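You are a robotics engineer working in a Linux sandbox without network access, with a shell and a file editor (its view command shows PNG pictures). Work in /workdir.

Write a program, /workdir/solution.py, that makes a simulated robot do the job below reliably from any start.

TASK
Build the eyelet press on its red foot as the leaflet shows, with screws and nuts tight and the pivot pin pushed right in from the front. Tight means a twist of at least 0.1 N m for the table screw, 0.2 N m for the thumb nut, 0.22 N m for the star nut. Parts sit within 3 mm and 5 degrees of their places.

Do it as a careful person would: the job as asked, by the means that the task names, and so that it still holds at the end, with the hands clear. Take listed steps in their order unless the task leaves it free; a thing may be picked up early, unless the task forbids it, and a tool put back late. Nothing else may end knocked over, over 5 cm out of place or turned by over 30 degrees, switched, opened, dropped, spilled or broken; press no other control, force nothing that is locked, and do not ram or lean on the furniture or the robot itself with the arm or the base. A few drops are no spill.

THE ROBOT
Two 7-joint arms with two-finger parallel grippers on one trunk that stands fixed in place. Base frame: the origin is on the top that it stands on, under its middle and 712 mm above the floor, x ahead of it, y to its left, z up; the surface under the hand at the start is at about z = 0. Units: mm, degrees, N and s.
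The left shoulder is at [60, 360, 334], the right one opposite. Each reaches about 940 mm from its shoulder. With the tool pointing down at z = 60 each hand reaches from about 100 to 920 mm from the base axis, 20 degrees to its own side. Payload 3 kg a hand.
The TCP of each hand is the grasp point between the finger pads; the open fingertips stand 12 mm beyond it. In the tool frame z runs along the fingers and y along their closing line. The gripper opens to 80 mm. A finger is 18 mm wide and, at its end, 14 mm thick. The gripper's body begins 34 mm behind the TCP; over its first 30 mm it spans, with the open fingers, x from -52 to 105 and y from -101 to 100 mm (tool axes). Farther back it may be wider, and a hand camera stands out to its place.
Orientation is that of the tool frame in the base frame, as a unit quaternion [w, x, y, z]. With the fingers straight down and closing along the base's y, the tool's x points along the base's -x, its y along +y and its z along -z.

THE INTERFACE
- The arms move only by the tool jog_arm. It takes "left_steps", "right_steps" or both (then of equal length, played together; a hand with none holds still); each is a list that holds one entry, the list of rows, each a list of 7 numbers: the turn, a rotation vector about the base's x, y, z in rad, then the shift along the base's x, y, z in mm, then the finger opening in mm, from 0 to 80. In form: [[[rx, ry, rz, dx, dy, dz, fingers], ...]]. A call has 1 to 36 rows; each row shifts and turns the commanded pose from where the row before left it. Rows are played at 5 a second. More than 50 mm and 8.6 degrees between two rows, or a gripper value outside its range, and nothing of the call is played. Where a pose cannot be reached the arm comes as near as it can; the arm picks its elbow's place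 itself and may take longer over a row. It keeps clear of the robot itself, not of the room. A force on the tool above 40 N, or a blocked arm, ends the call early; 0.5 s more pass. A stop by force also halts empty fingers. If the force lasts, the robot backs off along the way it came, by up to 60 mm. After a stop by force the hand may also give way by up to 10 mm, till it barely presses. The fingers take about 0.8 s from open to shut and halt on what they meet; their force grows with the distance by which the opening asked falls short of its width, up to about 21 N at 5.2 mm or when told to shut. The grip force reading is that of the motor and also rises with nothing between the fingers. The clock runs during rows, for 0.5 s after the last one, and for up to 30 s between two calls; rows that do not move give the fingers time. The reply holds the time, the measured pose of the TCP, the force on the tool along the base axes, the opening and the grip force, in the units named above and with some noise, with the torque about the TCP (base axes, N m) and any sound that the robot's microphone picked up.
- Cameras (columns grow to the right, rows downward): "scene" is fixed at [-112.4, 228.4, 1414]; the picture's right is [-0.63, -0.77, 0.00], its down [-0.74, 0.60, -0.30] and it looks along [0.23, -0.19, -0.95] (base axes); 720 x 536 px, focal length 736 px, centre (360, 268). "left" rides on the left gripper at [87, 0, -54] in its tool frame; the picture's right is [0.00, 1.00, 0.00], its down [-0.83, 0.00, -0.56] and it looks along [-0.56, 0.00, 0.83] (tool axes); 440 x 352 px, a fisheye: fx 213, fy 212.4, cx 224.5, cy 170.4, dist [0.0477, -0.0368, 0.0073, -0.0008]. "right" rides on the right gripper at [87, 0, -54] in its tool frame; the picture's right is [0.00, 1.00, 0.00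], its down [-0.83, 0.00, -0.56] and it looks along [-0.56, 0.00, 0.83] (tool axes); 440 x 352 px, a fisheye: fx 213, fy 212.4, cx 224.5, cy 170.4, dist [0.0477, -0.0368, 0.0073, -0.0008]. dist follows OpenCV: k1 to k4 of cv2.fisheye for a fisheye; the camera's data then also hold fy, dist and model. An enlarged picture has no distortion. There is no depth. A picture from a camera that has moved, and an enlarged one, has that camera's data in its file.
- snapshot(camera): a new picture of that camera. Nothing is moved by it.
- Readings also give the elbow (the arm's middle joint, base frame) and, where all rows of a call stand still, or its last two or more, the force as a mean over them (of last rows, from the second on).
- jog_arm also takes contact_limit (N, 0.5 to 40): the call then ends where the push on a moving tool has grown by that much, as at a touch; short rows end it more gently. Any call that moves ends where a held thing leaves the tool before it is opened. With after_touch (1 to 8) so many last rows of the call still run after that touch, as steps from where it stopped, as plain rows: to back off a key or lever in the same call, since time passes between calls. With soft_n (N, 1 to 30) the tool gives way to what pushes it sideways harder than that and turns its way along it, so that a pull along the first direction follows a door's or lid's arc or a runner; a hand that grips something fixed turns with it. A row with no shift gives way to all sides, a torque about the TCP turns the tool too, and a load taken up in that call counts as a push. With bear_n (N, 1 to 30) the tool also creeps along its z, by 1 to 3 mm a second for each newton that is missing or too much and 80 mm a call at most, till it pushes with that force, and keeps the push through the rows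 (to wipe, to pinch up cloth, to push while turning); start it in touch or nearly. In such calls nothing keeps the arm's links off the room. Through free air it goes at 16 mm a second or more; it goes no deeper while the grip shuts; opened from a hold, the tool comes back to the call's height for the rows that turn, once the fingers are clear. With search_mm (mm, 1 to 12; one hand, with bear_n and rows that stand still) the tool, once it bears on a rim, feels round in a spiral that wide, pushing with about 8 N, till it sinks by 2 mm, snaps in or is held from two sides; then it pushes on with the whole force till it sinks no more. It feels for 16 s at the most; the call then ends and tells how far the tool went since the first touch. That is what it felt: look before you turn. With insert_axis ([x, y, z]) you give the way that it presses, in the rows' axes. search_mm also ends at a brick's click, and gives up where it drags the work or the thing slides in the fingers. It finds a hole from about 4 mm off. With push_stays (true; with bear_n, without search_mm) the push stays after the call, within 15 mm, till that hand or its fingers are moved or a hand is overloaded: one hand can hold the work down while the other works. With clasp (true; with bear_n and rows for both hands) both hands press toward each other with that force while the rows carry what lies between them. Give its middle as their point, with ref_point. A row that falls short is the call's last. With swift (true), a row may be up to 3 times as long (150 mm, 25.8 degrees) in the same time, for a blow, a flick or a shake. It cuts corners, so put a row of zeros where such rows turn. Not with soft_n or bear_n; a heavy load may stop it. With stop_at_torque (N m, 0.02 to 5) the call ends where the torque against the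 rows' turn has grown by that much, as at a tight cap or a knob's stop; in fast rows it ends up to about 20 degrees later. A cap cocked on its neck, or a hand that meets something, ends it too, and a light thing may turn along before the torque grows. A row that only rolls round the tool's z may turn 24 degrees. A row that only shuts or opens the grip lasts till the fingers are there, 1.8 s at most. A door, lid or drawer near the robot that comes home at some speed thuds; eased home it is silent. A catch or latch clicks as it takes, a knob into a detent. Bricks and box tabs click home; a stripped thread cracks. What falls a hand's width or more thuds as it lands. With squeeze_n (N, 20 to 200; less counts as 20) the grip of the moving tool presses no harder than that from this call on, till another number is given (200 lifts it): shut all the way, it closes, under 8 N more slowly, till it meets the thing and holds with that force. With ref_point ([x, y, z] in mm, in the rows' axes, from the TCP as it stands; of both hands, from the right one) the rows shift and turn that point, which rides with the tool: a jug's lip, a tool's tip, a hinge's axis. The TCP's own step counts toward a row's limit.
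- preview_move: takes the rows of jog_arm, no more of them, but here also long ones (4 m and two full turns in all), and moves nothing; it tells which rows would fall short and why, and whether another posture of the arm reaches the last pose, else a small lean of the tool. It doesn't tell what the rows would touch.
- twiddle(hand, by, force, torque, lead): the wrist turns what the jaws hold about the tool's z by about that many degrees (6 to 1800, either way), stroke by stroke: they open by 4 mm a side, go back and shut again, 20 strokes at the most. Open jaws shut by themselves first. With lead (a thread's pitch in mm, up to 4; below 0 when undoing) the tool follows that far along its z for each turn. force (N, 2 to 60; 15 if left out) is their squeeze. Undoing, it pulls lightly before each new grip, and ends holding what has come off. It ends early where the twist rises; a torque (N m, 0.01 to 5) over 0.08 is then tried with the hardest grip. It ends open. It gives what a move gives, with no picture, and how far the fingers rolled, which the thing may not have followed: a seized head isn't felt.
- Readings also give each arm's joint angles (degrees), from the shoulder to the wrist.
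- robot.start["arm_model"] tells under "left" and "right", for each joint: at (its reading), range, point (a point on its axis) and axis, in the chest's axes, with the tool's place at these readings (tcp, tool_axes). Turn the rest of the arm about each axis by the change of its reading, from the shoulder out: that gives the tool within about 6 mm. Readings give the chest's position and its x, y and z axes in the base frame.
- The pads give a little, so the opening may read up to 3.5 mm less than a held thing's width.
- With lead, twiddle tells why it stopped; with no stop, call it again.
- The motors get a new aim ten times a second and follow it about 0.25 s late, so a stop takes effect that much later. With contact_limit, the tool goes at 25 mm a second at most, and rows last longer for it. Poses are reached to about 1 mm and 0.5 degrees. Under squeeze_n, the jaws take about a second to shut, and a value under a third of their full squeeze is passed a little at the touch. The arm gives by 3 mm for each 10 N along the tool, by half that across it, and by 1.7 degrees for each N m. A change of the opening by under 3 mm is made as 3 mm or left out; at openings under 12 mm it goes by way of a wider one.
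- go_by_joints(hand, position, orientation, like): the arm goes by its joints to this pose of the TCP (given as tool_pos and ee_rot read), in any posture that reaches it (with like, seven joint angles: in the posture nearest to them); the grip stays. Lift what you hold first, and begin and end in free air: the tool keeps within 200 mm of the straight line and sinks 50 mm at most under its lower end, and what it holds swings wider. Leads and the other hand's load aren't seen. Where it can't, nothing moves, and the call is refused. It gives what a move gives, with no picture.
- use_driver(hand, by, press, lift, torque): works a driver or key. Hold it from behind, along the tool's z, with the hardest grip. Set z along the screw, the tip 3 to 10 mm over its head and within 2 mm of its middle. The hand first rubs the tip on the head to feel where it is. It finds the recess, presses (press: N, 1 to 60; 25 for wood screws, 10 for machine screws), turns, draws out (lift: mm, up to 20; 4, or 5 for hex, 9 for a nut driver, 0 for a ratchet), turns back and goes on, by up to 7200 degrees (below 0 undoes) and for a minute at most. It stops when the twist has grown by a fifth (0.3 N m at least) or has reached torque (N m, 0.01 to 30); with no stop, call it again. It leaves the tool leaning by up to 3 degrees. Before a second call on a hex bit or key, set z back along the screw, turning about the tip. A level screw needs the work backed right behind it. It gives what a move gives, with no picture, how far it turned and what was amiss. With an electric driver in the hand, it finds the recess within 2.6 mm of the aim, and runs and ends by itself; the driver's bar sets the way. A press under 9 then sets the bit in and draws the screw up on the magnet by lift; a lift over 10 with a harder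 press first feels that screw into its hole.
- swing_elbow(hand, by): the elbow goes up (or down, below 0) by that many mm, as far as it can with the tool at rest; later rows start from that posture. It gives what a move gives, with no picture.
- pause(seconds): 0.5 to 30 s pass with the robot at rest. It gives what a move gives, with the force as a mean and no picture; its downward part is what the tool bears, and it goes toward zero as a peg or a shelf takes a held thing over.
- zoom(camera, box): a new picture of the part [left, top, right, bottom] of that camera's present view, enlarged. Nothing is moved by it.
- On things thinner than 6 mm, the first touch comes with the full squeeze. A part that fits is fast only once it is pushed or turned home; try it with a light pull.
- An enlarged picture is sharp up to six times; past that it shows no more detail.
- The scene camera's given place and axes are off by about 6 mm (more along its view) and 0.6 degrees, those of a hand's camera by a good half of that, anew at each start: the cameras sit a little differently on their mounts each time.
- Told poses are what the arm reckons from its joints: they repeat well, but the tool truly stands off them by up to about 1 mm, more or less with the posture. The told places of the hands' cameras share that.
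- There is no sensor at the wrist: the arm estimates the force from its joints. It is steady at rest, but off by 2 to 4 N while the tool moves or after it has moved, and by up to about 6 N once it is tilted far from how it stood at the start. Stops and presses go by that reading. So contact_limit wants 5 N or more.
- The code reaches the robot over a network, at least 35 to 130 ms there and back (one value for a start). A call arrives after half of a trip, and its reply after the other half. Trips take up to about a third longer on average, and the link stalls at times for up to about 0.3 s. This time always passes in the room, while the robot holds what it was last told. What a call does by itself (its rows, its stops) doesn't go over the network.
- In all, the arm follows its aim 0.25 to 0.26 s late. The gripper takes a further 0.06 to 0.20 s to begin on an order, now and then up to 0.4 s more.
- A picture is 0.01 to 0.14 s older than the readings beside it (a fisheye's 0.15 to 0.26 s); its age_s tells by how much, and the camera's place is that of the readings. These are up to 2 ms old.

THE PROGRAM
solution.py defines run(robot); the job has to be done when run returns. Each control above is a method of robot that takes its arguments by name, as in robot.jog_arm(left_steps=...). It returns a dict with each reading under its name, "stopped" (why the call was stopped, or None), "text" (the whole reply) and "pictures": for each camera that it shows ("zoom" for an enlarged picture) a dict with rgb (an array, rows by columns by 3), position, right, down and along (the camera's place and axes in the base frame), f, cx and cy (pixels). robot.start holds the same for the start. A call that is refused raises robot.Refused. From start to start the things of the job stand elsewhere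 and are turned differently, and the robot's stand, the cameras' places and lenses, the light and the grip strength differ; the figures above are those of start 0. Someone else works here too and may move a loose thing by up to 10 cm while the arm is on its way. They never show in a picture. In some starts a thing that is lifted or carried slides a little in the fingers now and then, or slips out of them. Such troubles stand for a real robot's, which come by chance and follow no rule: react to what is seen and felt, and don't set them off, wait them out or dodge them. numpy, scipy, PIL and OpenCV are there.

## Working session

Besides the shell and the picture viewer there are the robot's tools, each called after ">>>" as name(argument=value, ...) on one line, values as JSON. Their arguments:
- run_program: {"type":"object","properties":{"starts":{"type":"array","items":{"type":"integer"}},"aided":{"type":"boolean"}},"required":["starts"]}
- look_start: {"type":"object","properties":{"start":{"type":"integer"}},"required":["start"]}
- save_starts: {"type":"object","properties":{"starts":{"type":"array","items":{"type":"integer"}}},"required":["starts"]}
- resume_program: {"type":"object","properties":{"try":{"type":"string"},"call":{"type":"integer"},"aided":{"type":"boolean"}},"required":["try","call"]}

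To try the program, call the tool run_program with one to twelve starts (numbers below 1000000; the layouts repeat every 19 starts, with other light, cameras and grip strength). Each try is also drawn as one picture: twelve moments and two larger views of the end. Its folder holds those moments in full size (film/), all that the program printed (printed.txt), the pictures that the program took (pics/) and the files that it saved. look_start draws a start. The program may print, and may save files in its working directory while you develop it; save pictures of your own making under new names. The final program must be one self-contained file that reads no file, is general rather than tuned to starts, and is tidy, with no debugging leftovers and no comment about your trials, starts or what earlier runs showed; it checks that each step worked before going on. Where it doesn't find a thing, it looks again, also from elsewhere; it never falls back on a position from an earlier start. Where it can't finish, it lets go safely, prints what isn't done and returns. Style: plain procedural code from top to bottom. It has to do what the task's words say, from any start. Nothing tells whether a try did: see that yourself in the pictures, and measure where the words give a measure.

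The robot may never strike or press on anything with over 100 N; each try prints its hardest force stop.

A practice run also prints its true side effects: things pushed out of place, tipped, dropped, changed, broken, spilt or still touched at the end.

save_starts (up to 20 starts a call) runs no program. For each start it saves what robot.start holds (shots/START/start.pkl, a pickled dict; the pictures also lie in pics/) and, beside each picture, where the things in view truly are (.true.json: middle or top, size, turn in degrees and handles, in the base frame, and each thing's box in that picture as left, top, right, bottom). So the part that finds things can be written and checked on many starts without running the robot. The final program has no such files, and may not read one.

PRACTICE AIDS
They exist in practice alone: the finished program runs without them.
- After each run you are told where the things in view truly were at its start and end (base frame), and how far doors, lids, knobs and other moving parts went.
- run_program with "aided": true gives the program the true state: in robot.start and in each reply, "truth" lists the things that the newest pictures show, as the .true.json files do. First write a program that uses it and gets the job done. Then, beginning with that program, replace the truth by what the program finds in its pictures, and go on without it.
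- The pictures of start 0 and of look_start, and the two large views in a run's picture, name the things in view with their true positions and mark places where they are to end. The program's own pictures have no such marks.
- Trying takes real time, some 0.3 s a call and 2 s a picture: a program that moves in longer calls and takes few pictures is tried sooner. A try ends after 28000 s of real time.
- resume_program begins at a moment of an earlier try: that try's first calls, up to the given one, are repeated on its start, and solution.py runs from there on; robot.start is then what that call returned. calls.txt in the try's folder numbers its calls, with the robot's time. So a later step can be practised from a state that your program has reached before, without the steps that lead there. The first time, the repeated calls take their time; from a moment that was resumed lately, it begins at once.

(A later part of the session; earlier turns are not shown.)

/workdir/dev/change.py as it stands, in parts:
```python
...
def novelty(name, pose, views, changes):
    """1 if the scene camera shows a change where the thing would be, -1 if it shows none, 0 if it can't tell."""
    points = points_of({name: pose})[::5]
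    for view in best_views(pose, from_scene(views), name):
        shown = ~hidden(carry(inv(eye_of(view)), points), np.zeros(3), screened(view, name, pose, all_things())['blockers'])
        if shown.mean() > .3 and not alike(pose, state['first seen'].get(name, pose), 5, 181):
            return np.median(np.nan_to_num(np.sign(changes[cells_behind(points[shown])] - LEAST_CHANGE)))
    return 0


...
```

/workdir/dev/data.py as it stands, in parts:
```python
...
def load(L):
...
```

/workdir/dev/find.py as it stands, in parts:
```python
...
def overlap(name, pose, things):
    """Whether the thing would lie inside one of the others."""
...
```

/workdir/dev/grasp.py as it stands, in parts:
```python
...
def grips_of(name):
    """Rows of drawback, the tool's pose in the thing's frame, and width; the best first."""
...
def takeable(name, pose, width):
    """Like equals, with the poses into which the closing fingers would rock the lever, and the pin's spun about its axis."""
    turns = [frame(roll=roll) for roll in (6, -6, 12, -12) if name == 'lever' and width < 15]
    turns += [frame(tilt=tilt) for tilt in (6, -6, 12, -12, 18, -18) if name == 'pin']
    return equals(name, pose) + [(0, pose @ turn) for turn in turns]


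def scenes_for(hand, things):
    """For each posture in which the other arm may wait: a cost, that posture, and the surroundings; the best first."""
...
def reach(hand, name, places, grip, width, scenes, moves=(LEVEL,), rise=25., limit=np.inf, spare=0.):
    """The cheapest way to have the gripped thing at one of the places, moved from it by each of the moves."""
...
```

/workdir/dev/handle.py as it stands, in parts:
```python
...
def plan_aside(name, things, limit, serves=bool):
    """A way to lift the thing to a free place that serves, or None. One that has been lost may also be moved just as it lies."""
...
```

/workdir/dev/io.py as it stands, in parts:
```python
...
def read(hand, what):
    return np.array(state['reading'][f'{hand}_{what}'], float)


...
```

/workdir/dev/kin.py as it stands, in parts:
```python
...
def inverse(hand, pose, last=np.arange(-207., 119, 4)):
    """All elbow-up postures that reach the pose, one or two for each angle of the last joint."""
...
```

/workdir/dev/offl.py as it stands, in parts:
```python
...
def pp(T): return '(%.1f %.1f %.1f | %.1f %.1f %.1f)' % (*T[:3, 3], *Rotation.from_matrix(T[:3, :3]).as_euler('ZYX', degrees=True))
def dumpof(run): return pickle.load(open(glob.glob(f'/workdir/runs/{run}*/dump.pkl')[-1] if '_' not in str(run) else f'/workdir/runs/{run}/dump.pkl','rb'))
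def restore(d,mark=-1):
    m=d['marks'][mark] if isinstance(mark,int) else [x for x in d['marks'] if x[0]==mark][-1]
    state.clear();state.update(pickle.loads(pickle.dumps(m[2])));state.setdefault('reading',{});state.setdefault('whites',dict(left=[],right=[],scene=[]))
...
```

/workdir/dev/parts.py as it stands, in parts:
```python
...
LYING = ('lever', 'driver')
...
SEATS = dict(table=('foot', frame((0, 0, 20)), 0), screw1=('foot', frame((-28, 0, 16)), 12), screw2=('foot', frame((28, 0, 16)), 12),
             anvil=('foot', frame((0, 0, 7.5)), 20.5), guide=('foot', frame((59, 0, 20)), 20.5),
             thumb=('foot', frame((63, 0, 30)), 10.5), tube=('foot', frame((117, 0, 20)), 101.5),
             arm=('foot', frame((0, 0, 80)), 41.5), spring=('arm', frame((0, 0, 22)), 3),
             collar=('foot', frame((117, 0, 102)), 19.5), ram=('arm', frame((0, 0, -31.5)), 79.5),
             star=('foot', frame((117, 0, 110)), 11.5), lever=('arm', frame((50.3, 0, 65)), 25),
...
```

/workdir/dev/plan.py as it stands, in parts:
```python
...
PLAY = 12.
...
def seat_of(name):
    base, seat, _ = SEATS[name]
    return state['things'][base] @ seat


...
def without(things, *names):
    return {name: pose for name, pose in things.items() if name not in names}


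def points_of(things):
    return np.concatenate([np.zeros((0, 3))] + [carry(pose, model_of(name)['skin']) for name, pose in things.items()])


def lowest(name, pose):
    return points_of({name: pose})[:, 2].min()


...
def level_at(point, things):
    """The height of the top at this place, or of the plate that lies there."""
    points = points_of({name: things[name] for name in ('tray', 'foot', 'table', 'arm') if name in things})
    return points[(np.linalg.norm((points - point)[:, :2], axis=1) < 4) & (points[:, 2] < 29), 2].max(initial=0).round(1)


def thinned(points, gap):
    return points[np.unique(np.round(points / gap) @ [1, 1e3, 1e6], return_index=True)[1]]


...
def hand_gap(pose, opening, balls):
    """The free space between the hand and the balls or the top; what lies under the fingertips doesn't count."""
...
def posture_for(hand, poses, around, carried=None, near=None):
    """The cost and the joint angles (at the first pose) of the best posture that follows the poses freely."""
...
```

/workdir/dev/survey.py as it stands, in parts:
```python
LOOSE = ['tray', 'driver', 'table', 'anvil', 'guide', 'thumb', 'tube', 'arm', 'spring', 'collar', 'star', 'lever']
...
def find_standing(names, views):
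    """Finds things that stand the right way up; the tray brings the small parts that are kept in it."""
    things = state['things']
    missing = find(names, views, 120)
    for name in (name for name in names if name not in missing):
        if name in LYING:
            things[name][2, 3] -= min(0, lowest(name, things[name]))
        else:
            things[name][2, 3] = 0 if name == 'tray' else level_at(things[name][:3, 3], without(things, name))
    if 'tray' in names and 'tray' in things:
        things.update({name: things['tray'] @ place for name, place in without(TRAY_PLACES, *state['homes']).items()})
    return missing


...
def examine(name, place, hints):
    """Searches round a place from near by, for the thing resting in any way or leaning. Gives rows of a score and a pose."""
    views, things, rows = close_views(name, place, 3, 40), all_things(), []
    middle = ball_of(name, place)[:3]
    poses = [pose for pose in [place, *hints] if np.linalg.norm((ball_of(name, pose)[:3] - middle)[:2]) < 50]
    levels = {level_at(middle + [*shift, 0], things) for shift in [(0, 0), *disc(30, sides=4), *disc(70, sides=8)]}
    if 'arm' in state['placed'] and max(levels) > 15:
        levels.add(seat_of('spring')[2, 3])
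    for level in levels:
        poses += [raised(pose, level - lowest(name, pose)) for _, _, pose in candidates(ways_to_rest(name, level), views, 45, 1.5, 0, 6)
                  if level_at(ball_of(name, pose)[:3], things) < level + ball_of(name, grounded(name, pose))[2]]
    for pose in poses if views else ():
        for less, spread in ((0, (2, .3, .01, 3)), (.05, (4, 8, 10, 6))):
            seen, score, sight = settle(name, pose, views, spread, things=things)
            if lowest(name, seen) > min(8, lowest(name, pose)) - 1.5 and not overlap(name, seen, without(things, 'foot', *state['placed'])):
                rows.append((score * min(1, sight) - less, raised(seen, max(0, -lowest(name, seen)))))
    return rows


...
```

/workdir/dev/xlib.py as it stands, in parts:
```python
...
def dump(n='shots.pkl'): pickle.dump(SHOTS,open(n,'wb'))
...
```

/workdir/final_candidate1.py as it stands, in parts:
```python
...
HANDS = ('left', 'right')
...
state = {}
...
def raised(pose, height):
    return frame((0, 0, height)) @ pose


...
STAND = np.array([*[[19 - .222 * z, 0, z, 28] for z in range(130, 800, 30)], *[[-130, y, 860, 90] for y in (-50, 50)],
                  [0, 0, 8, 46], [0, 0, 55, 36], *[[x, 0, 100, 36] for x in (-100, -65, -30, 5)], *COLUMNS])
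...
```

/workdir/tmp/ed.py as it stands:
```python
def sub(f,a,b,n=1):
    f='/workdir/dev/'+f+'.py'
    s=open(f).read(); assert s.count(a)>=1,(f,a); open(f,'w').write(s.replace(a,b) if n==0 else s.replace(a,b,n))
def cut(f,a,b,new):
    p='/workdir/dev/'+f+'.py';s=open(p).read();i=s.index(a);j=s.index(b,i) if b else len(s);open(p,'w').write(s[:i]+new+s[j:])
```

```bash
cd /workdir && cat > tmp/e1.py <<'E'
exec(open('/workdir/tmp/ed.py').read())
sub('survey',"""            things[name][2, 3] -= min(0, lowest(name, things[name]))
""","""            support = max(level_at(point, things) for point in thinned(points_of({name: things[name]}), 15))
            things[name][2, 3] += np.clip(lowest(name, things[name]), 0, support) - lowest(name, things[name])
""")
sub('survey',"""            if lowest(name, seen) > min(8, lowest(name, pose)) - 1.5 and not overlap(name, seen, without(things, 'foot', *state['placed'])):
""","""            sunk = min(8, lowest(name, pose)) - lowest(name, seen) > (3.5 if name in LYING else 1.5)
            if not sunk and not overlap(name, seen, without(things, 'foot', *state['placed'])):
""")
sub('change',"state['first seen'].get(name, pose), 5, 181)","state['first seen'].get(name, pose), 15, 181)")
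E
python tmp/e1.py && cp tmp/layouts.pkl tmp/layouts_old.pkl && python - <<'E'
import pickle
LAY=pickle.load(open('/workdir/tmp/layouts.pkl','rb'))
for L in range(19): LAY[L]['leaflet']=pickle.load(open(f'/workdir/tmp/lay_{L}.pkl','rb'))['leaflet']
pickle.dump(LAY,open('/workdir/tmp/layouts.pkl','wb'))
E
time (seq 0 18 | OMP_NUM_THREADS=1 OPENBLAS_NUM_THREADS=1 timeout 500 xargs -P 2 -n 1 python tmp/plantest.py); cat dev/job.py
```

```text
1 84s table (182 279) take r45:26~ col7 | tube (544 240) take l-15:31 | collar (261 365) take r-15:16~ col12 | pin (287 -314) take l0:19~ col11
0 122s table (210 265) take r15:16~ col11 | thumb (187 -267) take l-15:17~ col14, thumb down (220 80):4, thumb (220 80) take r0:8 [43s] | arm (126 129) take r15:13~ col14 | star (186 -352) take r52:34~ col10, star down (240 120):2, star (240 120) take r0:10 | pin (306 -411) take l15:32~
2 85s table (32 171) take r0:35~ | guide (279 117) take r30:20 colJ[ 60.   9.  10. 141.  76.   9.  85.] | star (101 -214) take l-15:16~ col11, star down (380 160):2, star (380 160) take r0:4
3 108s thumb (161 -224) take l0:26~^ | lever (411 -169) take r0:33, lever down (200 120):4 | star (170 -286) take l-30:31~ col8, star down (360 160):4, star (360 160) take r0:4 | pin (307 -414) take r15:39~
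4 82s anvil (207 -313) take l-15:21~ col12 | guide (178 242) take r-15:21~, guide down (280 220):2, guide (280 220) take r-15:18 | tube (84 202) take r30:21~ col8 | spring (265 425) take r-15:33~
6 65s star (105 -210) take l-15:14~, star down (340 120):1, star (340 120) take l0:9 | pin (293 -391) take l15:33~
5 133s anvil (163 -253) take l-15:17~ col7 | spring (217 253) take r0:11~ col9 | collar (160 268) take r-30:22~ col11 | star (224 -362) take l30:21~ col11, star down (220 100):1, star (220 100) take r0:10 | lever FAIL no way to take the lever [51s] | pin (299 -404) take l15:32~
7 156s arm (396 49) take l0:12, arm down (220 -60):1, table (306 123) take l15:17 | arm (220 -60) take l0:8, arm down (400 80):1, driver (180 -106) take l0:5~ | thumb (109 -228) take l-30:28~ col11 colJ[ 60.  10.  17. 140. -84.   2.  81.], thumb down (200 40):1, thumb (200 40) take r0:9 | star (218 -350) take l45:22~, star down (200 80):1, star (200 80) take r0:10 | pin (314 -410) take r15:32~
# For each thread: its pitch, the degrees that a stroke may have, the height of the fingertips, and that of the part when it is down.
THREADS = dict(screw=(1., (240, 120, 70), 29, 10), thumb=(1., (70, 45), 40.5, 30), star=(1.25, (120, 70), 118, 110))
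NUTS = ('thumb', 'star')
# A stroke on a nut ends at a twist (N m) that is lowered from the first figure to the second if the fingers slip before it.
NUT_TWIST, LEAST_NUT_TWIST = .55, .3
# A nut bears on its seat once the twists of its strokes add up to this.
TWISTS_IN_ALL = 1.2
# Parts that are let go this far above their seats.
RELEASE = dict(tube=16, thumb=6, star=7.8)
# How far before their seats parts may meet a second rim that has to be felt round.
RIMS = dict(tube=[81.7], arm=[21.7], ram=[53.5])
# Parts that sit loose in their seats till another one is in.
SECURED_BY = dict(table='screw2', spring='ram', lever='pin')
# How far the things that others sit on may seem off their noted poses: sideways, in height, in tilt and in yaw.
GIVE = dict(foot=(1, .1, .01, .3), arm=(1, 1, .8, .8))
# Moves from the seat that the hand needs room for.
MOVES = dict(tube=[frame((0, 0, 13))], thumb=[frame((0, 0, 4.5))], star=[frame((0, 0, 3))], pin=[frame((0, -41, 0)), LEVEL])


def aim(hand, name, turn, way):
    """Lines the held part up just before its seat; gives the tool's pose with the part seated."""
    base, _, entry = SEATS[name]
    for _ in range(3):
        views = pictures(hand, seat_of(name)[:3, 3] - way * entry, 50) + check_hold(hand)
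        see_hold(hand, views, (.7, .3, .1, .3, .3, .3))
        seen = settle(base, state['things'][base], views + regard(hand, base, state['things'][base]), GIVE[base])[0]
        target = seen @ SEATS[name][1] @ turn @ inv(state['held'][hand][1])
        ready = frame(-way * (entry + 4)) @ target
        done = alike(tool(hand), ready, 2.5, 1)
        line_up(hand, ready)
        if done:
            break
    return target


def probe(hand, target):
    """Lowers the tool to the target or, lifting it between the tries, to a spot close by. Tells if it got down."""
    for spot in [(0, 0), *disc(2.6, sides=6)[[0, 2, 4, 1, 3, 5]], *disc(4.8, sides=9)]:
        glide(hand, raised(tool(hand), max(0, 6 - (tool(hand) - target)[2, 3])), 3)
        line_up(hand, frame((*spot, 6)) @ target, .4, .01)
        advance(hand, -UP, 8.5, 6, 1)
        log('   probe', spot, (tool(hand) - target)[:3, 3])
        if (tool(hand) - target)[2, 3] < 2:
            return not slipped_out(hand)
    return False


def set_screw_in(hand, name, target):
    """Sets a screw into the hole of the loose table, and with that hole into the one in the foot. Tells if it got there."""
    table, hole = state['things']['table'], seat_of(name)[:3, 3]
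    seen, score, sight = settle('table', table, pictures(hand, hole + 12 * UP, 50) + regard(hand, 'table', table), (2, .1, .01, 3))
    off = (carry(seen @ inv(table), hole) - (target @ state['held'][hand][1])[:3, 3]) * [1, 1, 0]
    log('   off', off)
    if score < .2 and sight > .5:
        raise Trouble('the table has shifted')
    upper, lower = (.7, .5) if np.linalg.norm(off) < 2 else (1, 0)
    return probe(hand, frame(upper * off + 8 * UP) @ target) and probe(hand, frame(lower * off) @ target)


def wiggle(hand, way, radius):
    """Presses the held part along the way while it circles and turns to and fro a little."""
    angles = np.arange(12) * np.pi / 5
    path = radius * np.c_[np.outer(.013 * np.sin(2 * angles), way), spin(unit(np.cross(way, (1, 2, 3))), way, angles)]
    jog(hand, [STILL] * 3 + list(np.diff([STILL, *path, STILL], axis=0)), bear_n=10, insert_axis=way.tolist())


def push_home(hand, name, target, way):
    """Moves the part along the way till the tool is at the target; on a rim it feels for the opening. Tells if it got there."""
    def left():
        return (target - tool(hand))[:3, 3] @ way
    release, rims, radii = RELEASE.get(name, 0), [SEATS[name][2], *RIMS.get(name, [])], [2., 1.4, .7]
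    while True:
        advance(hand, way, max(0, left() - release + (0 if name == 'tube' else 3)))
        astray = left() > SEATS[name][2] - 3 and not alike(frame(way * left()) @ tool(hand), target, 3.5, 181) and SEATS[name][2] not in rims
        if left() < release + 2 or astray or not radii or slipped_out(hand):
            return left() < release + 2 and alike(frame(way * left()) @ tool(hand), target, 8, 181) and not slipped_out(hand)
        log('   stuck, left %.1f' % left())
        met = [rim for rim in rims if -2.5 < left() - rim < 3.5]
        if met:
            rims.remove(met[0])
            jog(hand, [STILL] * 5, bear_n=10, search_mm=4, insert_axis=way.tolist())
        else:
            wiggle(hand, way, radii.pop())
        log('   pushed, left %.1f' % left())


def stroke(hand, start, degrees, opening, **options):
    """Grips, turns (slowly, if up to a torque), opens and goes back. Gives the degrees turned and the twist that was felt."""
    count = int(np.ceil(degrees / (3.5 if options else 20)))
    line_up(hand, start, .7, .01)
    jog(hand, [[*STILL, 0]])
    stopped = jog(hand, [[0, 0, -np.radians(degrees) / count, 0, 0, 0]] * count, **options)
    turned, twist = (yaw_of(start @ FLIP) - yaw_of(tool(hand) @ FLIP) + 60) % 360 - 60, read(hand, 'ft_torque')[2]
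    jog(hand, [[*STILL, opening], STILL, STILL])
    twist = options['stop_at_torque'] if options and 'torque' in (stopped or '') else twist - read(hand, 'ft_torque')[2]
    log('   stroke %.0f %.2f' % (turned, twist))
    count = int(np.ceil(max(turned, 1) / 20))
    jog(hand, [[0, 0, np.radians(turned) / count, 0, 0, 0]] * count + [STILL])
    return turned, twist


def height_over(hand, name, seat, guess):
    """How far above its seat the camera sees a part, or the guess if it doesn't see it well."""
    pose = raised(seat, guess)
    pose, score, _ = settle(name, pose, regard(hand, name, pose), (.5, .5, 3, .01, .01, 30 * (name == 'star') + .01), about=pose)
    return (pose - seat)[2, 3] if score > .25 else guess


def come_to_turn(name, seat):
    """Takes a hand down round a screw or nut, to where its strokes begin; gives the plan and the seat as that hand sees it."""
    _, strokes, tips, down = THREADS[kind(name)]
    grip, width = frame((0, 0, tips + 12 - down)) @ FLIP, GRIPS[kind(name)][-1][3]
    places = [(0, seat @ frame(yaw=yaw)) for yaw in range(0, 360, 5)]

    def plan_for(things, limit=45.):
        best = None
        for (more, degrees), hand in product(zip((0, 10, 20), strokes), HANDS):
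            moves = [frame(yaw=-turn) for turn in np.linspace(0, degrees, 2 + degrees // 20)]
            plan = reach(hand, name, places, grip, width - 3, scenes_for(hand, without(things, name)), moves, limit=limit - more)
            if plan:
                best, limit = dict(plan, degrees=degrees), plan['cost'] + more
        return best
    plan = plan_for(state['things'])
    for _ in range(2):
        plan = plan or make_room(name, [], 55, plan_for) and plan_for(state['things'])
    plan = plan or plan_for(state['things'], np.inf)
    if not plan:
        raise Trouble(f'no way to turn the {name}')
    log(short(plan), plan['degrees'])
    hand = plan['hand']
    set_fingers(hand, plan['width'] + PLAY)
    go_to_top(plan)
    go_in(plan, plan['bend'])
    shift = seen_shift(hand, 'foot', seat[:3, 3])
    start = shift @ plan['place'] @ grip
    line_up(hand, raised(start, 18), .4)
    if advance(hand, -UP, 18 if name in NUTS else 22, 6, 1):
        start = raised(start, (tool(hand) - start)[2, 3] + 1.5)
    if abs(start[2, 3] - tips - 12) > 3.5:
        raise Trouble(f'the fingers met something at the {name}')
    return dict(plan, start=start), shift @ seat


def run_down(name):
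    """Turns a part down its thread with the fingers, stroke by stroke: a screw till it is down, a nut till it is tight."""
    pitch, _, _, down = THREADS[kind(name)]
    home = raised(seat_of(name), down - SEATS[name][1][2, 3])
    plan, seat = come_to_turn(name, home)
    hand, opening, count, done = plan['hand'], plan['width'] + PLAY, 0, False
    limit, twists, reached = NUT_TWIST, 0, []
    due = seen = (state['things'][name] - home)[2, 3]
    while not done and due > -7:
        count += 1
        start = raised(plan['start'], 0 if name in NUTS else max(0, min(due, seen) - 2))
        if name in NUTS and min(due, seen + .5) < .7:
            # The strokes differ in length, so that they don't all end between two ribs.
            turned, twist = stroke(hand, start, min(plan['degrees'], 65) - 5 * (count % 6), opening, stop_at_torque=limit)
            twists += twist
            if twist >= limit:
                reached.append(limit)
            elif twists > TWISTS_IN_ALL or due < -3:
                limit = max(limit - .02, LEAST_NUT_TWIST)
        else:
            turned, _ = stroke(hand, start, np.clip(max(due, seen - .7) * 360 / pitch, 45, plan['degrees']), opening)
        due, seen = np.array([due, seen]) - pitch * max(turned, 15) / 360
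        if count % 4 == 0 or due < .1:
            seen = height_over(hand, name, seat, max(seen, 0))
        log('   height %.1f %.1f' % (due, seen))
        done = due < .1 and seen < 1.2 and (name not in NUTS or len(reached) >= 3)
        state['things'][name] = raised(home, 0 if done else max(due, seen, 0))
    withdraw(plan, name)
    if not done:
        raise Trouble(f'the {name} did not go down its thread or did not get tight')
    if reached:
        print(f'{name} nut: tightened with {reached[-1]:.2f} N m')


def rests_at(name):
    """The pose of a part that has just been put in."""
    return raised(seat_of(name), RELEASE[name] if name in NUTS else 0)


def seen_at(name, place, views):
    pose, score, sight = settle(name, place, views, (1.5, 2, 2, 2))
    return sight > .1 and score > (.32 if name == 'spring' else .25) and alike(pose, place, 6, 6)


def check_seat(name, views):
    """Notes the part as built in if these views, or closer ones, show it in its place."""
    place = state['things'][name]
    if not (views and seen_at(name, place, views)):
        views = close_views(name, place)
        if not seen_at(name, place, views):
            forget(name)
            raise Trouble(f'the {name} is not in its seat')
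    state['placed'].append(name)


def straighten(name):
    """Brings a part that is pinned at one end into line, with the fingers loosely round it."""
    pose, best = state['things'][name], None
    seat = min((place for _, place in equals(name, seat_of(name))), key=lambda place: np.abs(place - pose)[:3, :3].sum())
    for (drawback, grip, width), hand in product(grips_of(name), HANDS):
        if firm(grip) and (name != 'lever' or grip[0, 3] < -80):
            best = reach(hand, name, [(drawback, pose)], grip, width + 10, scenes_for(hand, without(state['things'], name)),
                         [LEVEL, inv(pose) @ seat], limit=best['cost'] if best else 70) or best
    if best:
        hand = best['hand']
        set_fingers(hand, best['width'] + PLAY)
        go_to_top(best)
        go_in(best, best['bend'])
        shift = seen_shift(hand, 'foot', state['things']['foot'][:3, 3])
        line_up(hand, shift @ pose @ best['grip'], .5)
        set_fingers(hand, best['width'] - 9)
        glide(hand, shift @ seat @ best['grip'], 2, 2, contact_limit=8)
        set_fingers(hand, best['width'] + PLAY)
        state['things'][name] = seat
        withdraw(best, name)


def mount(name):
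    """Fetches a part and puts it in its seat."""
    if name == 'table' and 'screw1' in state['placed'] and not alike(state['things'].get(name, seat_of(name)), seat_of(name), 2.5, 181):
        straighten(name)
    for sunk, (_, place) in product(range(7 if kind(name) in THREADS else 1), equals(name, rests_at(name))):
        if name in state['things'] and alike(state['things'][name], raised(place, -sunk), 2.5, 9):
            state['things'][name] = raised(place, -sunk)
            return check_seat(name, [])
    entry, moves = SEATS[name][2], MOVES.get(name, [LEVEL])
    way = seat_of(name)[:3, 1] if name == 'pin' else -UP
    rise, goals = 25 if name == 'pin' else max(25, entry + 6) - moves[0][2, 3], equals(name, seat_of(name))
    suits = upright if name in NUTS else firm
    if holder(name) and not suits(inv(state['held'][holder(name)][1])):
        raise NoWay(f'the {name} cannot be put in as it is held')
    hand = holder(name) or fetch(name, goals, moves, rise, suits)
    mark('held ' + name)
    plan = bring(hand, goals, moves, rise)
    careful(hand, frame(-way * (entry + 5)) @ plan['place'] @ inv(state['held'][hand][1]), 2)
    turn = inv(seat_of(name)) @ plan['place']
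    target = aim(hand, name, turn, way)
    if not (set_screw_in(hand, name, target) if kind(name) == 'screw' else push_home(hand, name, target, way)):
        glide(hand, frame(-way * (entry + 5 + (tool(hand) - target)[:3, 3] @ way)) @ tool(hand), 5, 2, contact_limit=25)
        check_hold(hand, pressed=True)
        raise Trouble(f'the {name} did not go home')
    if name == 'pin':
        advance(hand, way, 5, 16)
    log('left', (target - tool(hand))[:3, 3] @ way)
    let_go(hand)
    state['things'][name] = rests_at(name) @ turn
    check_seat(name, withdraw(plan, name))


def clear_ground(name):
    """Moves the parts away that would be hard to take once this one is built in."""
    later = list(SEATS)[list(SEATS).index(name) + 1:]
    for other in later:
        future = {**state['things'], name: seat_of(name)}
        if other in future and not in_holder(other):
            near = cKDTree(points_of({name: future[name]})[:, :2]).query(future[other][:2, 3])[0] < 150
            if near and not plan_aside(other, future, 30):
                set_aside(other, 55)


STEPS = [(take_stock, 'parts'), (mount, 'table'), (mount, 'screw1'), (mount, 'screw2'), (run_down, 'screw2'), (run_down, 'screw1'),
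         (drive, 'screw1'), (drive, 'screw2'), (put_back, 'driver'), (mount, 'anvil'), (mount, 'guide'),
         (mount, 'thumb'), (run_down, 'thumb'), (mount, 'tube'), (clear_ground, 'arm'), (mount, 'arm'), (mount, 'spring'), (mount, 'collar'),
         (mount, 'ram'), (mount, 'star'), (run_down, 'star'), (mount, 'lever'), (mount, 'pin'), (straighten, 'lever')]


def back_off(hand):
    """Takes the hand back into free air the way it came, and notes if a thing has slipped out of it."""
    plan = state['plans'].pop(hand, None)
    if slipped_out(hand):
        name, hold = state['held'].pop(hand)
        state['trail'][name].insert(0, frame(ball_of(name, tool(hand) @ hold)[:3] * [1, 1, 0]) @ grounded(name, LEVEL))
        state['tried'] = None
    if plan:
        if tool(hand)[2, 3] < plan['bend'][2, 3]:
            glide(hand, raised(tool(hand), (plan['bend'] - tool(hand))[2, 3]), 5, contact_limit=20)
        for pose in [*plan['corners'], plan['top']]:
            if pose[2, 3] > tool(hand)[2, 3] - 10:
                glide(hand, frame((pose - tool(hand))[:3, 3]) @ tool(hand), 5, 2, contact_limit=20)
    if hand not in state['held']:
        set_fingers(hand, max(state['opening'][hand], 30.))


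def empty_hands():
    for hand, (name, _) in list(state['held'].items()):
        if name == 'driver':
            put_back(name)
        else:
            put_aside(hand)


def recover(step, trouble, tries):
    """After a step that went wrong: hands clear, a thing that is still held put down if need be, and a new look round."""
    for hand in HANDS:
        back_off(hand)
    if isinstance(trouble, Blocked) and state['tried']:
        state['failed'].append(state['tried'])
    state['tried'] = None
    for part in list(state['placed']):
        stubborn = step == (run_down, part) and tries % 2 == 0
        if stubborn or SECURED_BY.get(part, part) not in state['placed']:
            state['placed'].remove(part)
            state['done'].remove(STEPS.index((mount, part)))
        if stubborn:
            forget(part)
    if tries % 2 == 0 or isinstance(trouble, NoWay):
        empty_hands()
    if state['done'] and not state['held']:
        refresh()


def steps_left():
    return [index for index in range(len(STEPS)) if index not in state['done']]


def work():
    """Takes the steps in their order; one that goes wrong is tried again, but not for ever."""
    tries, trouble, index = [0] * len(STEPS), None, 0
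    while steps_left() and max(tries) < 9:
        try:
            if trouble:
                recover(STEPS[index], trouble, tries[index])
            trouble, index = None, steps_left()[0]
            action, name = STEPS[index]
            action(name)
            state['done'].add(index)
            mark(action.__name__ + ' ' + name)
        except (Trouble, state['robot'].Refused) as caught:
            trouble = caught
            tries[index] += 1
            print(f'{STEPS[index][1]}: {trouble}')
            log('TROUBLE', STEPS[index][0].__name__, STEPS[index][1], trouble)
            mark('trouble')


def run(robot):
    begin(robot)
    work()
    for action, *hand in [(back_off, 'left'), (back_off, 'right'), (empty_hands,), (park, 'left'), (park, 'right')]:
        try:
            action(*hand)
        except (Trouble, robot.Refused) as trouble:
            print(f'while clearing up: {trouble}')
    for index in steps_left():
        print('not done:', STEPS[index][0].__name__.replace('_', ' '), STEPS[index][1])
real	8m20.009s
user	13m51.142s
sys	0m2.372s
```

```bash
cd /workdir && grep -h "take lever\|TROUBLE" runs/073_start138/log.txt runs/065_start119/log.txt runs/*_start100/log.txt | cut -c1-220; cat > tmp/t5.py <<'E'
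exec(open('/workdir/dev/offl.py').read())
LAY=pickle.load(open('tmp/layouts.pkl','rb'))
for L in range(19):
    T=LAY[L]; tr=cKDTree(points_of({'leaflet':T['leaflet']})[:,:2])
    print(L,[(n,round(g)) for n in LOOSE[1:] for g in [tr.query(points_of({n:T[n]})[:,:2])[0].min()] if g<70])
state.update(things=dict(LAY[5]),held={},width={},homes={},trail={},placed=[],reading={h+'_joint angles':[-45,-30,0,115,0,95,0] for h in HANDS},failed=[],doubted=[])
T=state['things']
for n in list(SEATS)[:-2]: T[n]=seat_of(n)
for n in ('leaflet','lever','tray'): print(n,pp(T[n]))
def diag(T,name='tube',grips=None,places=None):
  for hand in HANDS:
    scenes=scenes_for(hand,without(T,name)); around=scenes[0][2]
    solids = np.r_[np.c_[around['points'], np.zeros(len(around['points']))], STAND]
    solids = solids[np.linalg.norm((solids[:, :3] - T[name][:3, 3])[:, :2], axis=1) < 420]
    for dr,g,w in grips or grips_of(name):
        for c,pl in places or takeable(name,T[name],w):
            P=pl@g
            gap=min(hand_gap(raised(P,h),w+PLAY,solids) for h in (0,18))
            if gap>0.3 and len(inverse(hand,P)):
                r=reach(hand,name,[(0,pl)],g,w,scenes,rise=18)
                print(hand,'dr %.0f'%dr,'x %.0f'%g[0,3],pp(P),'gap %.1f'%gap,'ik',len(inverse(hand,P)),'post %.1f'%posture_for(hand,[P],around)[0], 'reach',r and round(r['cost'],1))
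diag(T,'lever')
E
time python tmp/t5.py
```

```text
[141 132s] TROUBLE mount table the table is not where it was
[1156 1745s] take lever <right tilt 0 cost 8 21 wait -45 at (405.5 -86.3 25.5 | 92.1 -1.7 -0.5) top [406. -86. 171.]>  -> None cpu 0.4
[1517 2376s] take lever <right tilt 0 cost 1 5 wait -45 at (260.5 98.6 16.9 | -179.5 1.3 0.1) top [260.  99. 162.]>  -> None cpu 0.3
[146 142s] TROUBLE mount table the right hand was stopped: stopped in row 5 (right hand): the held thing left the tool; the commanded pose is now the measured one
[301 309s] TROUBLE mount screw1 the left hand was stopped: stopped in row 3 (left hand): the held thing left the tool; the commanded pose is now the measured one
[478 512s] TROUBLE mount screw2 the left arm was stopped on its way
[667 753s] TROUBLE mount screw2 the screw2 is not where it was
[843 981s] TROUBLE mount screw2 no way to take the screw2
[1033 1278s] TROUBLE mount screw2 the screw2 is not where it was
[1220 1532s] TROUBLE mount screw2 the screw2 is not where it was
[1418 1831s] TROUBLE mount screw2 the screw2 is not where it was
[1622 2121s] take lever <right tilt 15 cost 12 28 wait -45 at (404.4 -118.6 19.8 | 92.1 12.6 -0.5) top [ 404. -119.  165.]> RAISED Blocked('the right hand was stopped: stopped in row 15 (right hand): the held thing left 
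[1622 2121s] TROUBLE mount screw2 the right hand was stopped: stopped in row 15 (right hand): the held thing left the tool; the commanded pose is now the measured one
[1749 2266s] take lever <right tilt 0 cost 7 27 wait -45 at (406.0 -83.8 27.1 | 92.6 -2.4 -0.4) top [406. -84. 172.]>  -> None cpu 0.4
[1931 2646s] TROUBLE mount screw2 the screw2 is not in its seat
[2124 2924s] TROUBLE mount screw2 the screw2 is not where it was
[1326 2319s] take lever <right tilt 0 cost 9 21 wait -45 at (405.2 -84.8 24.6 | 92.4 -2.6 -0.3) top [405. -85. 170.]>  -> None cpu 0.3
[1526 2811s] TROUBLE mount star the fingers missed the star
[1617 2930s] TROUBLE mount star the right arm was stopped on its way
[1721 3047s] TROUBLE mount star the right arm was stopped on its way
[1829 3298s] TROUBLE mount star the right arm was stopped on its way
[1933 3398s] TROUBLE mount star the right arm was stopped on its way
[2041 3514s] TROUBLE mount star the right arm was stopped on its way
0 []
1 [('tube', 25), ('arm', 41), ('lever', 67)]
2 [('arm', 62)]
3 [('arm', 58), ('lever', 36)]
4 [('arm', 45)]
5 [('lever', 53)]
6 [('arm', 67)]
7 [('anvil', 41), ('guide', 62)]
8 []
9 []
10 [('arm', 38), ('lever', 52)]
11 [('anvil', 43), ('arm', 54)]
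12 [('lever', 24)]
13 [('collar', 36)]
14 [('arm', 36)]
15 [('arm', 30)]
16 [('anvil', 36)]
17 [('anvil', 38), ('guide', 24), ('arm', 58)]
18 [('arm', 52), ('lever', 28)]
leaflet (476.7 -116.4 0.0 | -3.7 0.0 -0.0)
lever (403.9 -82.1 12.3 | 92.0 -1.3 -0.0)
tray (359.4 -337.4 0.0 | -93.5 0.0 0.0)
real	0m5.275s
user	0m5.391s
sys	0m0.056s
```

```bash
cd /workdir && cat > tmp/t5.py <<'E'
exec(open('/workdir/dev/offl.py').read())
LAY=pickle.load(open('tmp/layouts.pkl','rb'))
state.update(things=dict(LAY[5]),held={},width={},homes={},trail={},placed=[],reading={h+'_joint angles':[-45,-30,0,115,0,95,0] for h in HANDS},failed=[],doubted=[])
T=state['things']
for n in list(SEATS)[:7]: T[n]=seat_of(n)
for n in ('leaflet','lever','tray','foot'): print(n,pp(T[n]))
def diag(T,name='tube',grips=None,places=None):
  for hand in HANDS:
    scenes=scenes_for(hand,without(T,name)); around=scenes[0][2]
    solids = np.r_[np.c_[around['points'], np.zeros(len(around['points']))], STAND]
    solids = solids[np.linalg.norm((solids[:, :3] - T[name][:3, 3])[:, :2], axis=1) < 420]
    for dr,g,w in grips or grips_of(name):
        for c,pl in places or takeable(name,T[name],w):
            P=pl@g
            gap=min(hand_gap(raised(P,h),w+PLAY,solids) for h in (0,18))
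            if gap>0.3 and len(inverse(hand,P)):
                r=reach(hand,name,[(0,pl)],g,w,scenes,rise=18)
                print(hand,'dr %.0f'%dr,'x %.0f'%g[0,3],pp(P),'gap %.1f'%gap,'ik',len(inverse(hand,P)),'post %.1f'%posture_for(hand,[P],around)[0], 'reach',r and round(r['cost'],1))
diag(T,'lever')
print(plan_aside('lever',T,55))
for run in ('073_start138','065_start119'):
    d=dumpof(run); restore(d,0); print({n:pp(state['things'][n]) for n in ('leaflet','lever','foot')})
E
time python tmp/t5.py; sed -n '/take lever/,+0p' runs/073_start138/log.txt | head -1; grep -B8 -m1 "take lever" runs/073_start138/log.txt | cut -c1-200
```

```text
leaflet (476.7 -116.4 0.0 | -3.7 0.0 -0.0)
lever (403.9 -82.1 12.3 | 92.0 -1.3 -0.0)
tray (359.4 -337.4 0.0 | -93.5 0.0 0.0)
foot (334.1 -34.8 0.0 | -90.0 0.0 0.0)
left dr 12 x -2 (404.0 -84.3 25.3 | -88.0 1.3 180.0) gap 1.7 ik 24 post 1.6 reach None
left dr 12 x -2 (402.7 -84.4 25.2 | -88.0 1.3 -174.0) gap 0.9 ik 28 post 0.4 reach None
left dr 12 x -2 (404.0 -84.3 25.3 | 92.0 -1.3 180.0) gap 1.7 ik 35 post 0.0 reach None
left dr 12 x -2 (402.7 -84.4 25.2 | 92.0 -1.3 174.0) gap 0.9 ik 41 post 0.0 reach None
left dr 16 x -2 (404.0 -84.4 27.5 | -88.0 -13.7 -180.0) gap 1.8 ik 37 post 0.3 reach None
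left dr 16 x -2 (402.4 -84.4 27.4 | -89.6 -13.6 -173.8) gap 1.0 ik 68 post 0.7 reach None
left dr 16 x -2 (404.0 -84.4 27.5 | 92.0 -16.3 180.0) gap 1.6 ik 35 post 0.0 reach None
left dr 16 x -2 (402.4 -84.4 27.4 | 93.6 -16.2 173.8) gap 0.9 ik 35 post 1.6 reach None
left dr 17 x -2 (404.0 -84.4 27.5 | -88.0 16.3 180.0) gap 1.6 ik 20 post 1.5 reach None
left dr 17 x -2 (402.4 -84.4 27.4 | -86.4 16.2 -173.8) gap 0.9 ik 19 post 2.0 reach None
left dr 17 x -2 (404.0 -84.4 27.5 | 92.0 13.7 180.0) gap 1.8 ik 46 post 0.1 reach None
left dr 17 x -2 (402.4 -84.4 27.4 | 90.4 13.6 173.8) gap 1.0 ik 74 post 0.7 reach None
left dr 20 x -2 (404.0 -84.4 28.7 | -88.0 -28.7 180.0) gap 1.9 ik 91 post 0.0 reach None
left dr 20 x -2 (402.3 -84.5 28.6 | -91.4 -28.5 -173.2) gap 1.0 ik 139 post 0.1 reach None
left dr 22 x -2 (404.0 -84.4 28.7 | 92.0 28.7 180.0) gap 1.9 ik 96 post 0.0 reach None
left dr 22 x -2 (402.3 -84.5 28.6 | 88.6 28.5 173.2) gap 1.0 ik 153 post 0.1 reach None
left dr 26 x -2 (404.0 -84.4 28.8 | -88.0 -43.7 180.0) gap 1.5 ik 107 post 0.0 reach None
left dr 32 x -2 (404.0 -84.4 26.6 | -88.0 -6.7 180.0) gap 1.8 ik 25 post 1.8 reach None
left dr 32 x -2 (402.5 -84.4 26.5 | -88.8 -6.7 -174.0) gap 1.0 ik 28 post 0.4 reach None
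left dr 32 x -2 (404.0 -84.4 26.6 | 92.0 -9.3 180.0) gap 1.7 ik 35 post 0.0 reach None
left dr 32 x -2 (402.5 -84.4 26.5 | 92.8 -9.3 173.9) gap 0.9 ik 37 post 0.3 reach None
left dr 32 x -2 (404.0 -84.4 26.6 | -88.0 9.3 180.0) gap 1.7 ik 21 post 1.5 reach None
left dr 32 x -2 (402.5 -84.4 26.5 | -87.2 9.3 -173.9) gap 0.9 ik 21 post 0.7 reach None
left dr 32 x -2 (404.0 -84.4 26.6 | 92.0 6.7 180.0) gap 1.8 ik 33 post 0.0 reach None
left dr 32 x -2 (402.5 -84.4 26.5 | 91.2 6.7 174.0) gap 1.0 ik 36 post 0.3 reach None
right dr 12 x -2 (404.0 -84.3 25.3 | -88.0 1.3 180.0) gap 1.7 ik 51 post 0.3 reach None
right dr 12 x -2 (402.7 -84.4 25.2 | -88.0 1.3 -174.0) gap 0.9 ik 82 post 0.6 reach None
right dr 12 x -2 (404.0 -84.3 25.3 | 92.0 -1.3 180.0) gap 1.7 ik 48 post 0.3 reach None
right dr 12 x -2 (402.7 -84.4 25.2 | 92.0 -1.3 174.0) gap 0.9 ik 76 post 0.6 reach None
right dr 16 x -2 (404.0 -84.4 27.5 | -88.0 -13.7 -180.0) gap 1.8 ik 42 post 0.0 reach None
right dr 16 x -2 (402.4 -84.4 27.4 | -89.6 -13.6 -173.8) gap 1.0 ik 44 post 0.0 reach None
right dr 16 x -2 (404.0 -84.4 27.5 | 92.0 -16.3 180.0) gap 1.6 ik 65 post 0.1 reach None
right dr 16 x -2 (402.4 -84.4 27.4 | 93.6 -16.2 173.8) gap 0.9 ik 103 post 1.8 reach None
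right dr 17 x -2 (404.0 -84.4 27.5 | -88.0 16.3 180.0) gap 1.6 ik 68 post 0.1 reach None
right dr 17 x -2 (402.4 -84.4 27.4 | -86.4 16.2 -173.8) gap 0.9 ik 107 post 1.8 reach None
right dr 17 x -2 (404.0 -84.4 27.5 | 92.0 13.7 180.0) gap 1.8 ik 29 post 2.0 reach None
right dr 17 x -2 (402.4 -84.4 27.4 | 90.4 13.6 173.8) gap 1.0 ik 28 post 0.4 reach None
right dr 20 x -2 (404.0 -84.4 28.7 | -88.0 -28.7 180.0) gap 1.9 ik 43 post 0.0 reach None
right dr 20 x -2 (402.3 -84.5 28.6 | -91.4 -28.5 -173.2) gap 1.0 ik 44 post 0.0 reach None
right dr 22 x -2 (404.0 -84.4 28.7 | 92.0 28.7 180.0) gap 1.9 ik 27 post 1.4 reach None
right dr 22 x -2 (402.3 -84.5 28.6 | 88.6 28.5 173.2) gap 1.0 ik 28 post 0.3 reach None
right dr 26 x -2 (404.0 -84.4 28.8 | -88.0 -43.7 180.0) gap 1.5 ik 38 post 0.0 reach None
right dr 32 x -2 (404.0 -84.4 26.6 | -88.0 -6.7 180.0) gap 1.8 ik 42 post 0.0 reach None
right dr 32 x -2 (402.5 -84.4 26.5 | -88.8 -6.7 -174.0) gap 1.0 ik 62 post 0.0 reach None
right dr 32 x -2 (404.0 -84.4 26.6 | 92.0 -9.3 180.0) gap 1.7 ik 61 post 0.2 reach None
right dr 32 x -2 (402.5 -84.4 26.5 | 92.8 -9.3 173.9) gap 0.9 ik 81 post 1.7 reach None
right dr 32 x -2 (404.0 -84.4 26.6 | -88.0 9.3 180.0) gap 1.7 ik 65 post 0.2 reach None
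right dr 32 x -2 (402.5 -84.4 26.5 | -87.2 9.3 -173.9) gap 0.9 ik 83 post 1.7 reach None
right dr 32 x -2 (404.0 -84.4 26.6 | 92.0 6.7 180.0) gap 1.8 ik 32 post 2.2 reach None
right dr 32 x -2 (402.5 -84.4 26.5 | 91.2 6.7 174.0) gap 1.0 ik 49 post 0.3 reach None
None
{'leaflet': '(480.8 -104.9 0.9 | -4.4 0.0 -0.0)', 'lever': '(405.5 -83.9 12.6 | 92.1 -1.7 -0.5)', 'foot': '(334.0 -35.3 -0.0 | -90.0 -0.0 -0.0)'}
{'leaflet': '(480.1 -111.1 2.1 | -5.3 0.0 -0.0)', 'lever': '(403.0 -82.3 13.1 | 92.3 -2.4 -0.5)', 'foot': '(333.5 -35.2 0.0 | -89.8 -0.0 0.0)'}
[1156 1745s] take lever <right tilt 0 cost 8 21 wait -45 at (405.5 -86.3 25.5 | 92.1 -1.7 -0.5) top [406. -86. 171.]>  -> None cpu 0.4
[1135 1692s]    fit tube [330, 331]  d [-0.07  0.65 -0.34] [-0.22 -0.35 -0.19] score 0.70 sight 0.99
[1135 1692s] MARK mount tube
[1135 1692s] plan_move lever <dict> <32> {limit=30 anyhow=False} -> None cpu 7.3
[1135 1692s] plan_move lever <dict> <32> {limit=55 anyhow=False} -> <right tilt 0 cost 8 21 wait -45 at (405.5 -86.3 25.5 | 92.1 -1.7 -0.5) top [406. -86. 171.]> cpu 5.7
[1144 1720s]    fit lever [332]  d [-1.33  1.2  -0.  ] [-0.    0.   -0.22] score 0.60 sight 1.00
[1146 1726s]    fit lever [333]  d [-0.35  0.96 -0.01] [-0.   -0.    0.03] score 0.60 sight 1.00
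[1146 1726s]    fit lever [332, 333]  d [ 0.27 -0.38 -0.51] [ 0.09 -0.01 -0.03] score 0.63 sight 2.00
[1154 1737s]    fit lever [334] hold d [-0.03  0.23  0.  ] [-0.02  0.1   0.39] score 0.58 sight 0.57
[1156 1745s] take lever <right tilt 0 cost 8 21 wait -45 at (405.5 -86.3 25.5 | 92.1 -1.7 -0.5) top [406. -86. 171.]>  -> None cpu 0.4
real	0m41.485s
user	0m41.471s
sys	0m0.164s
```

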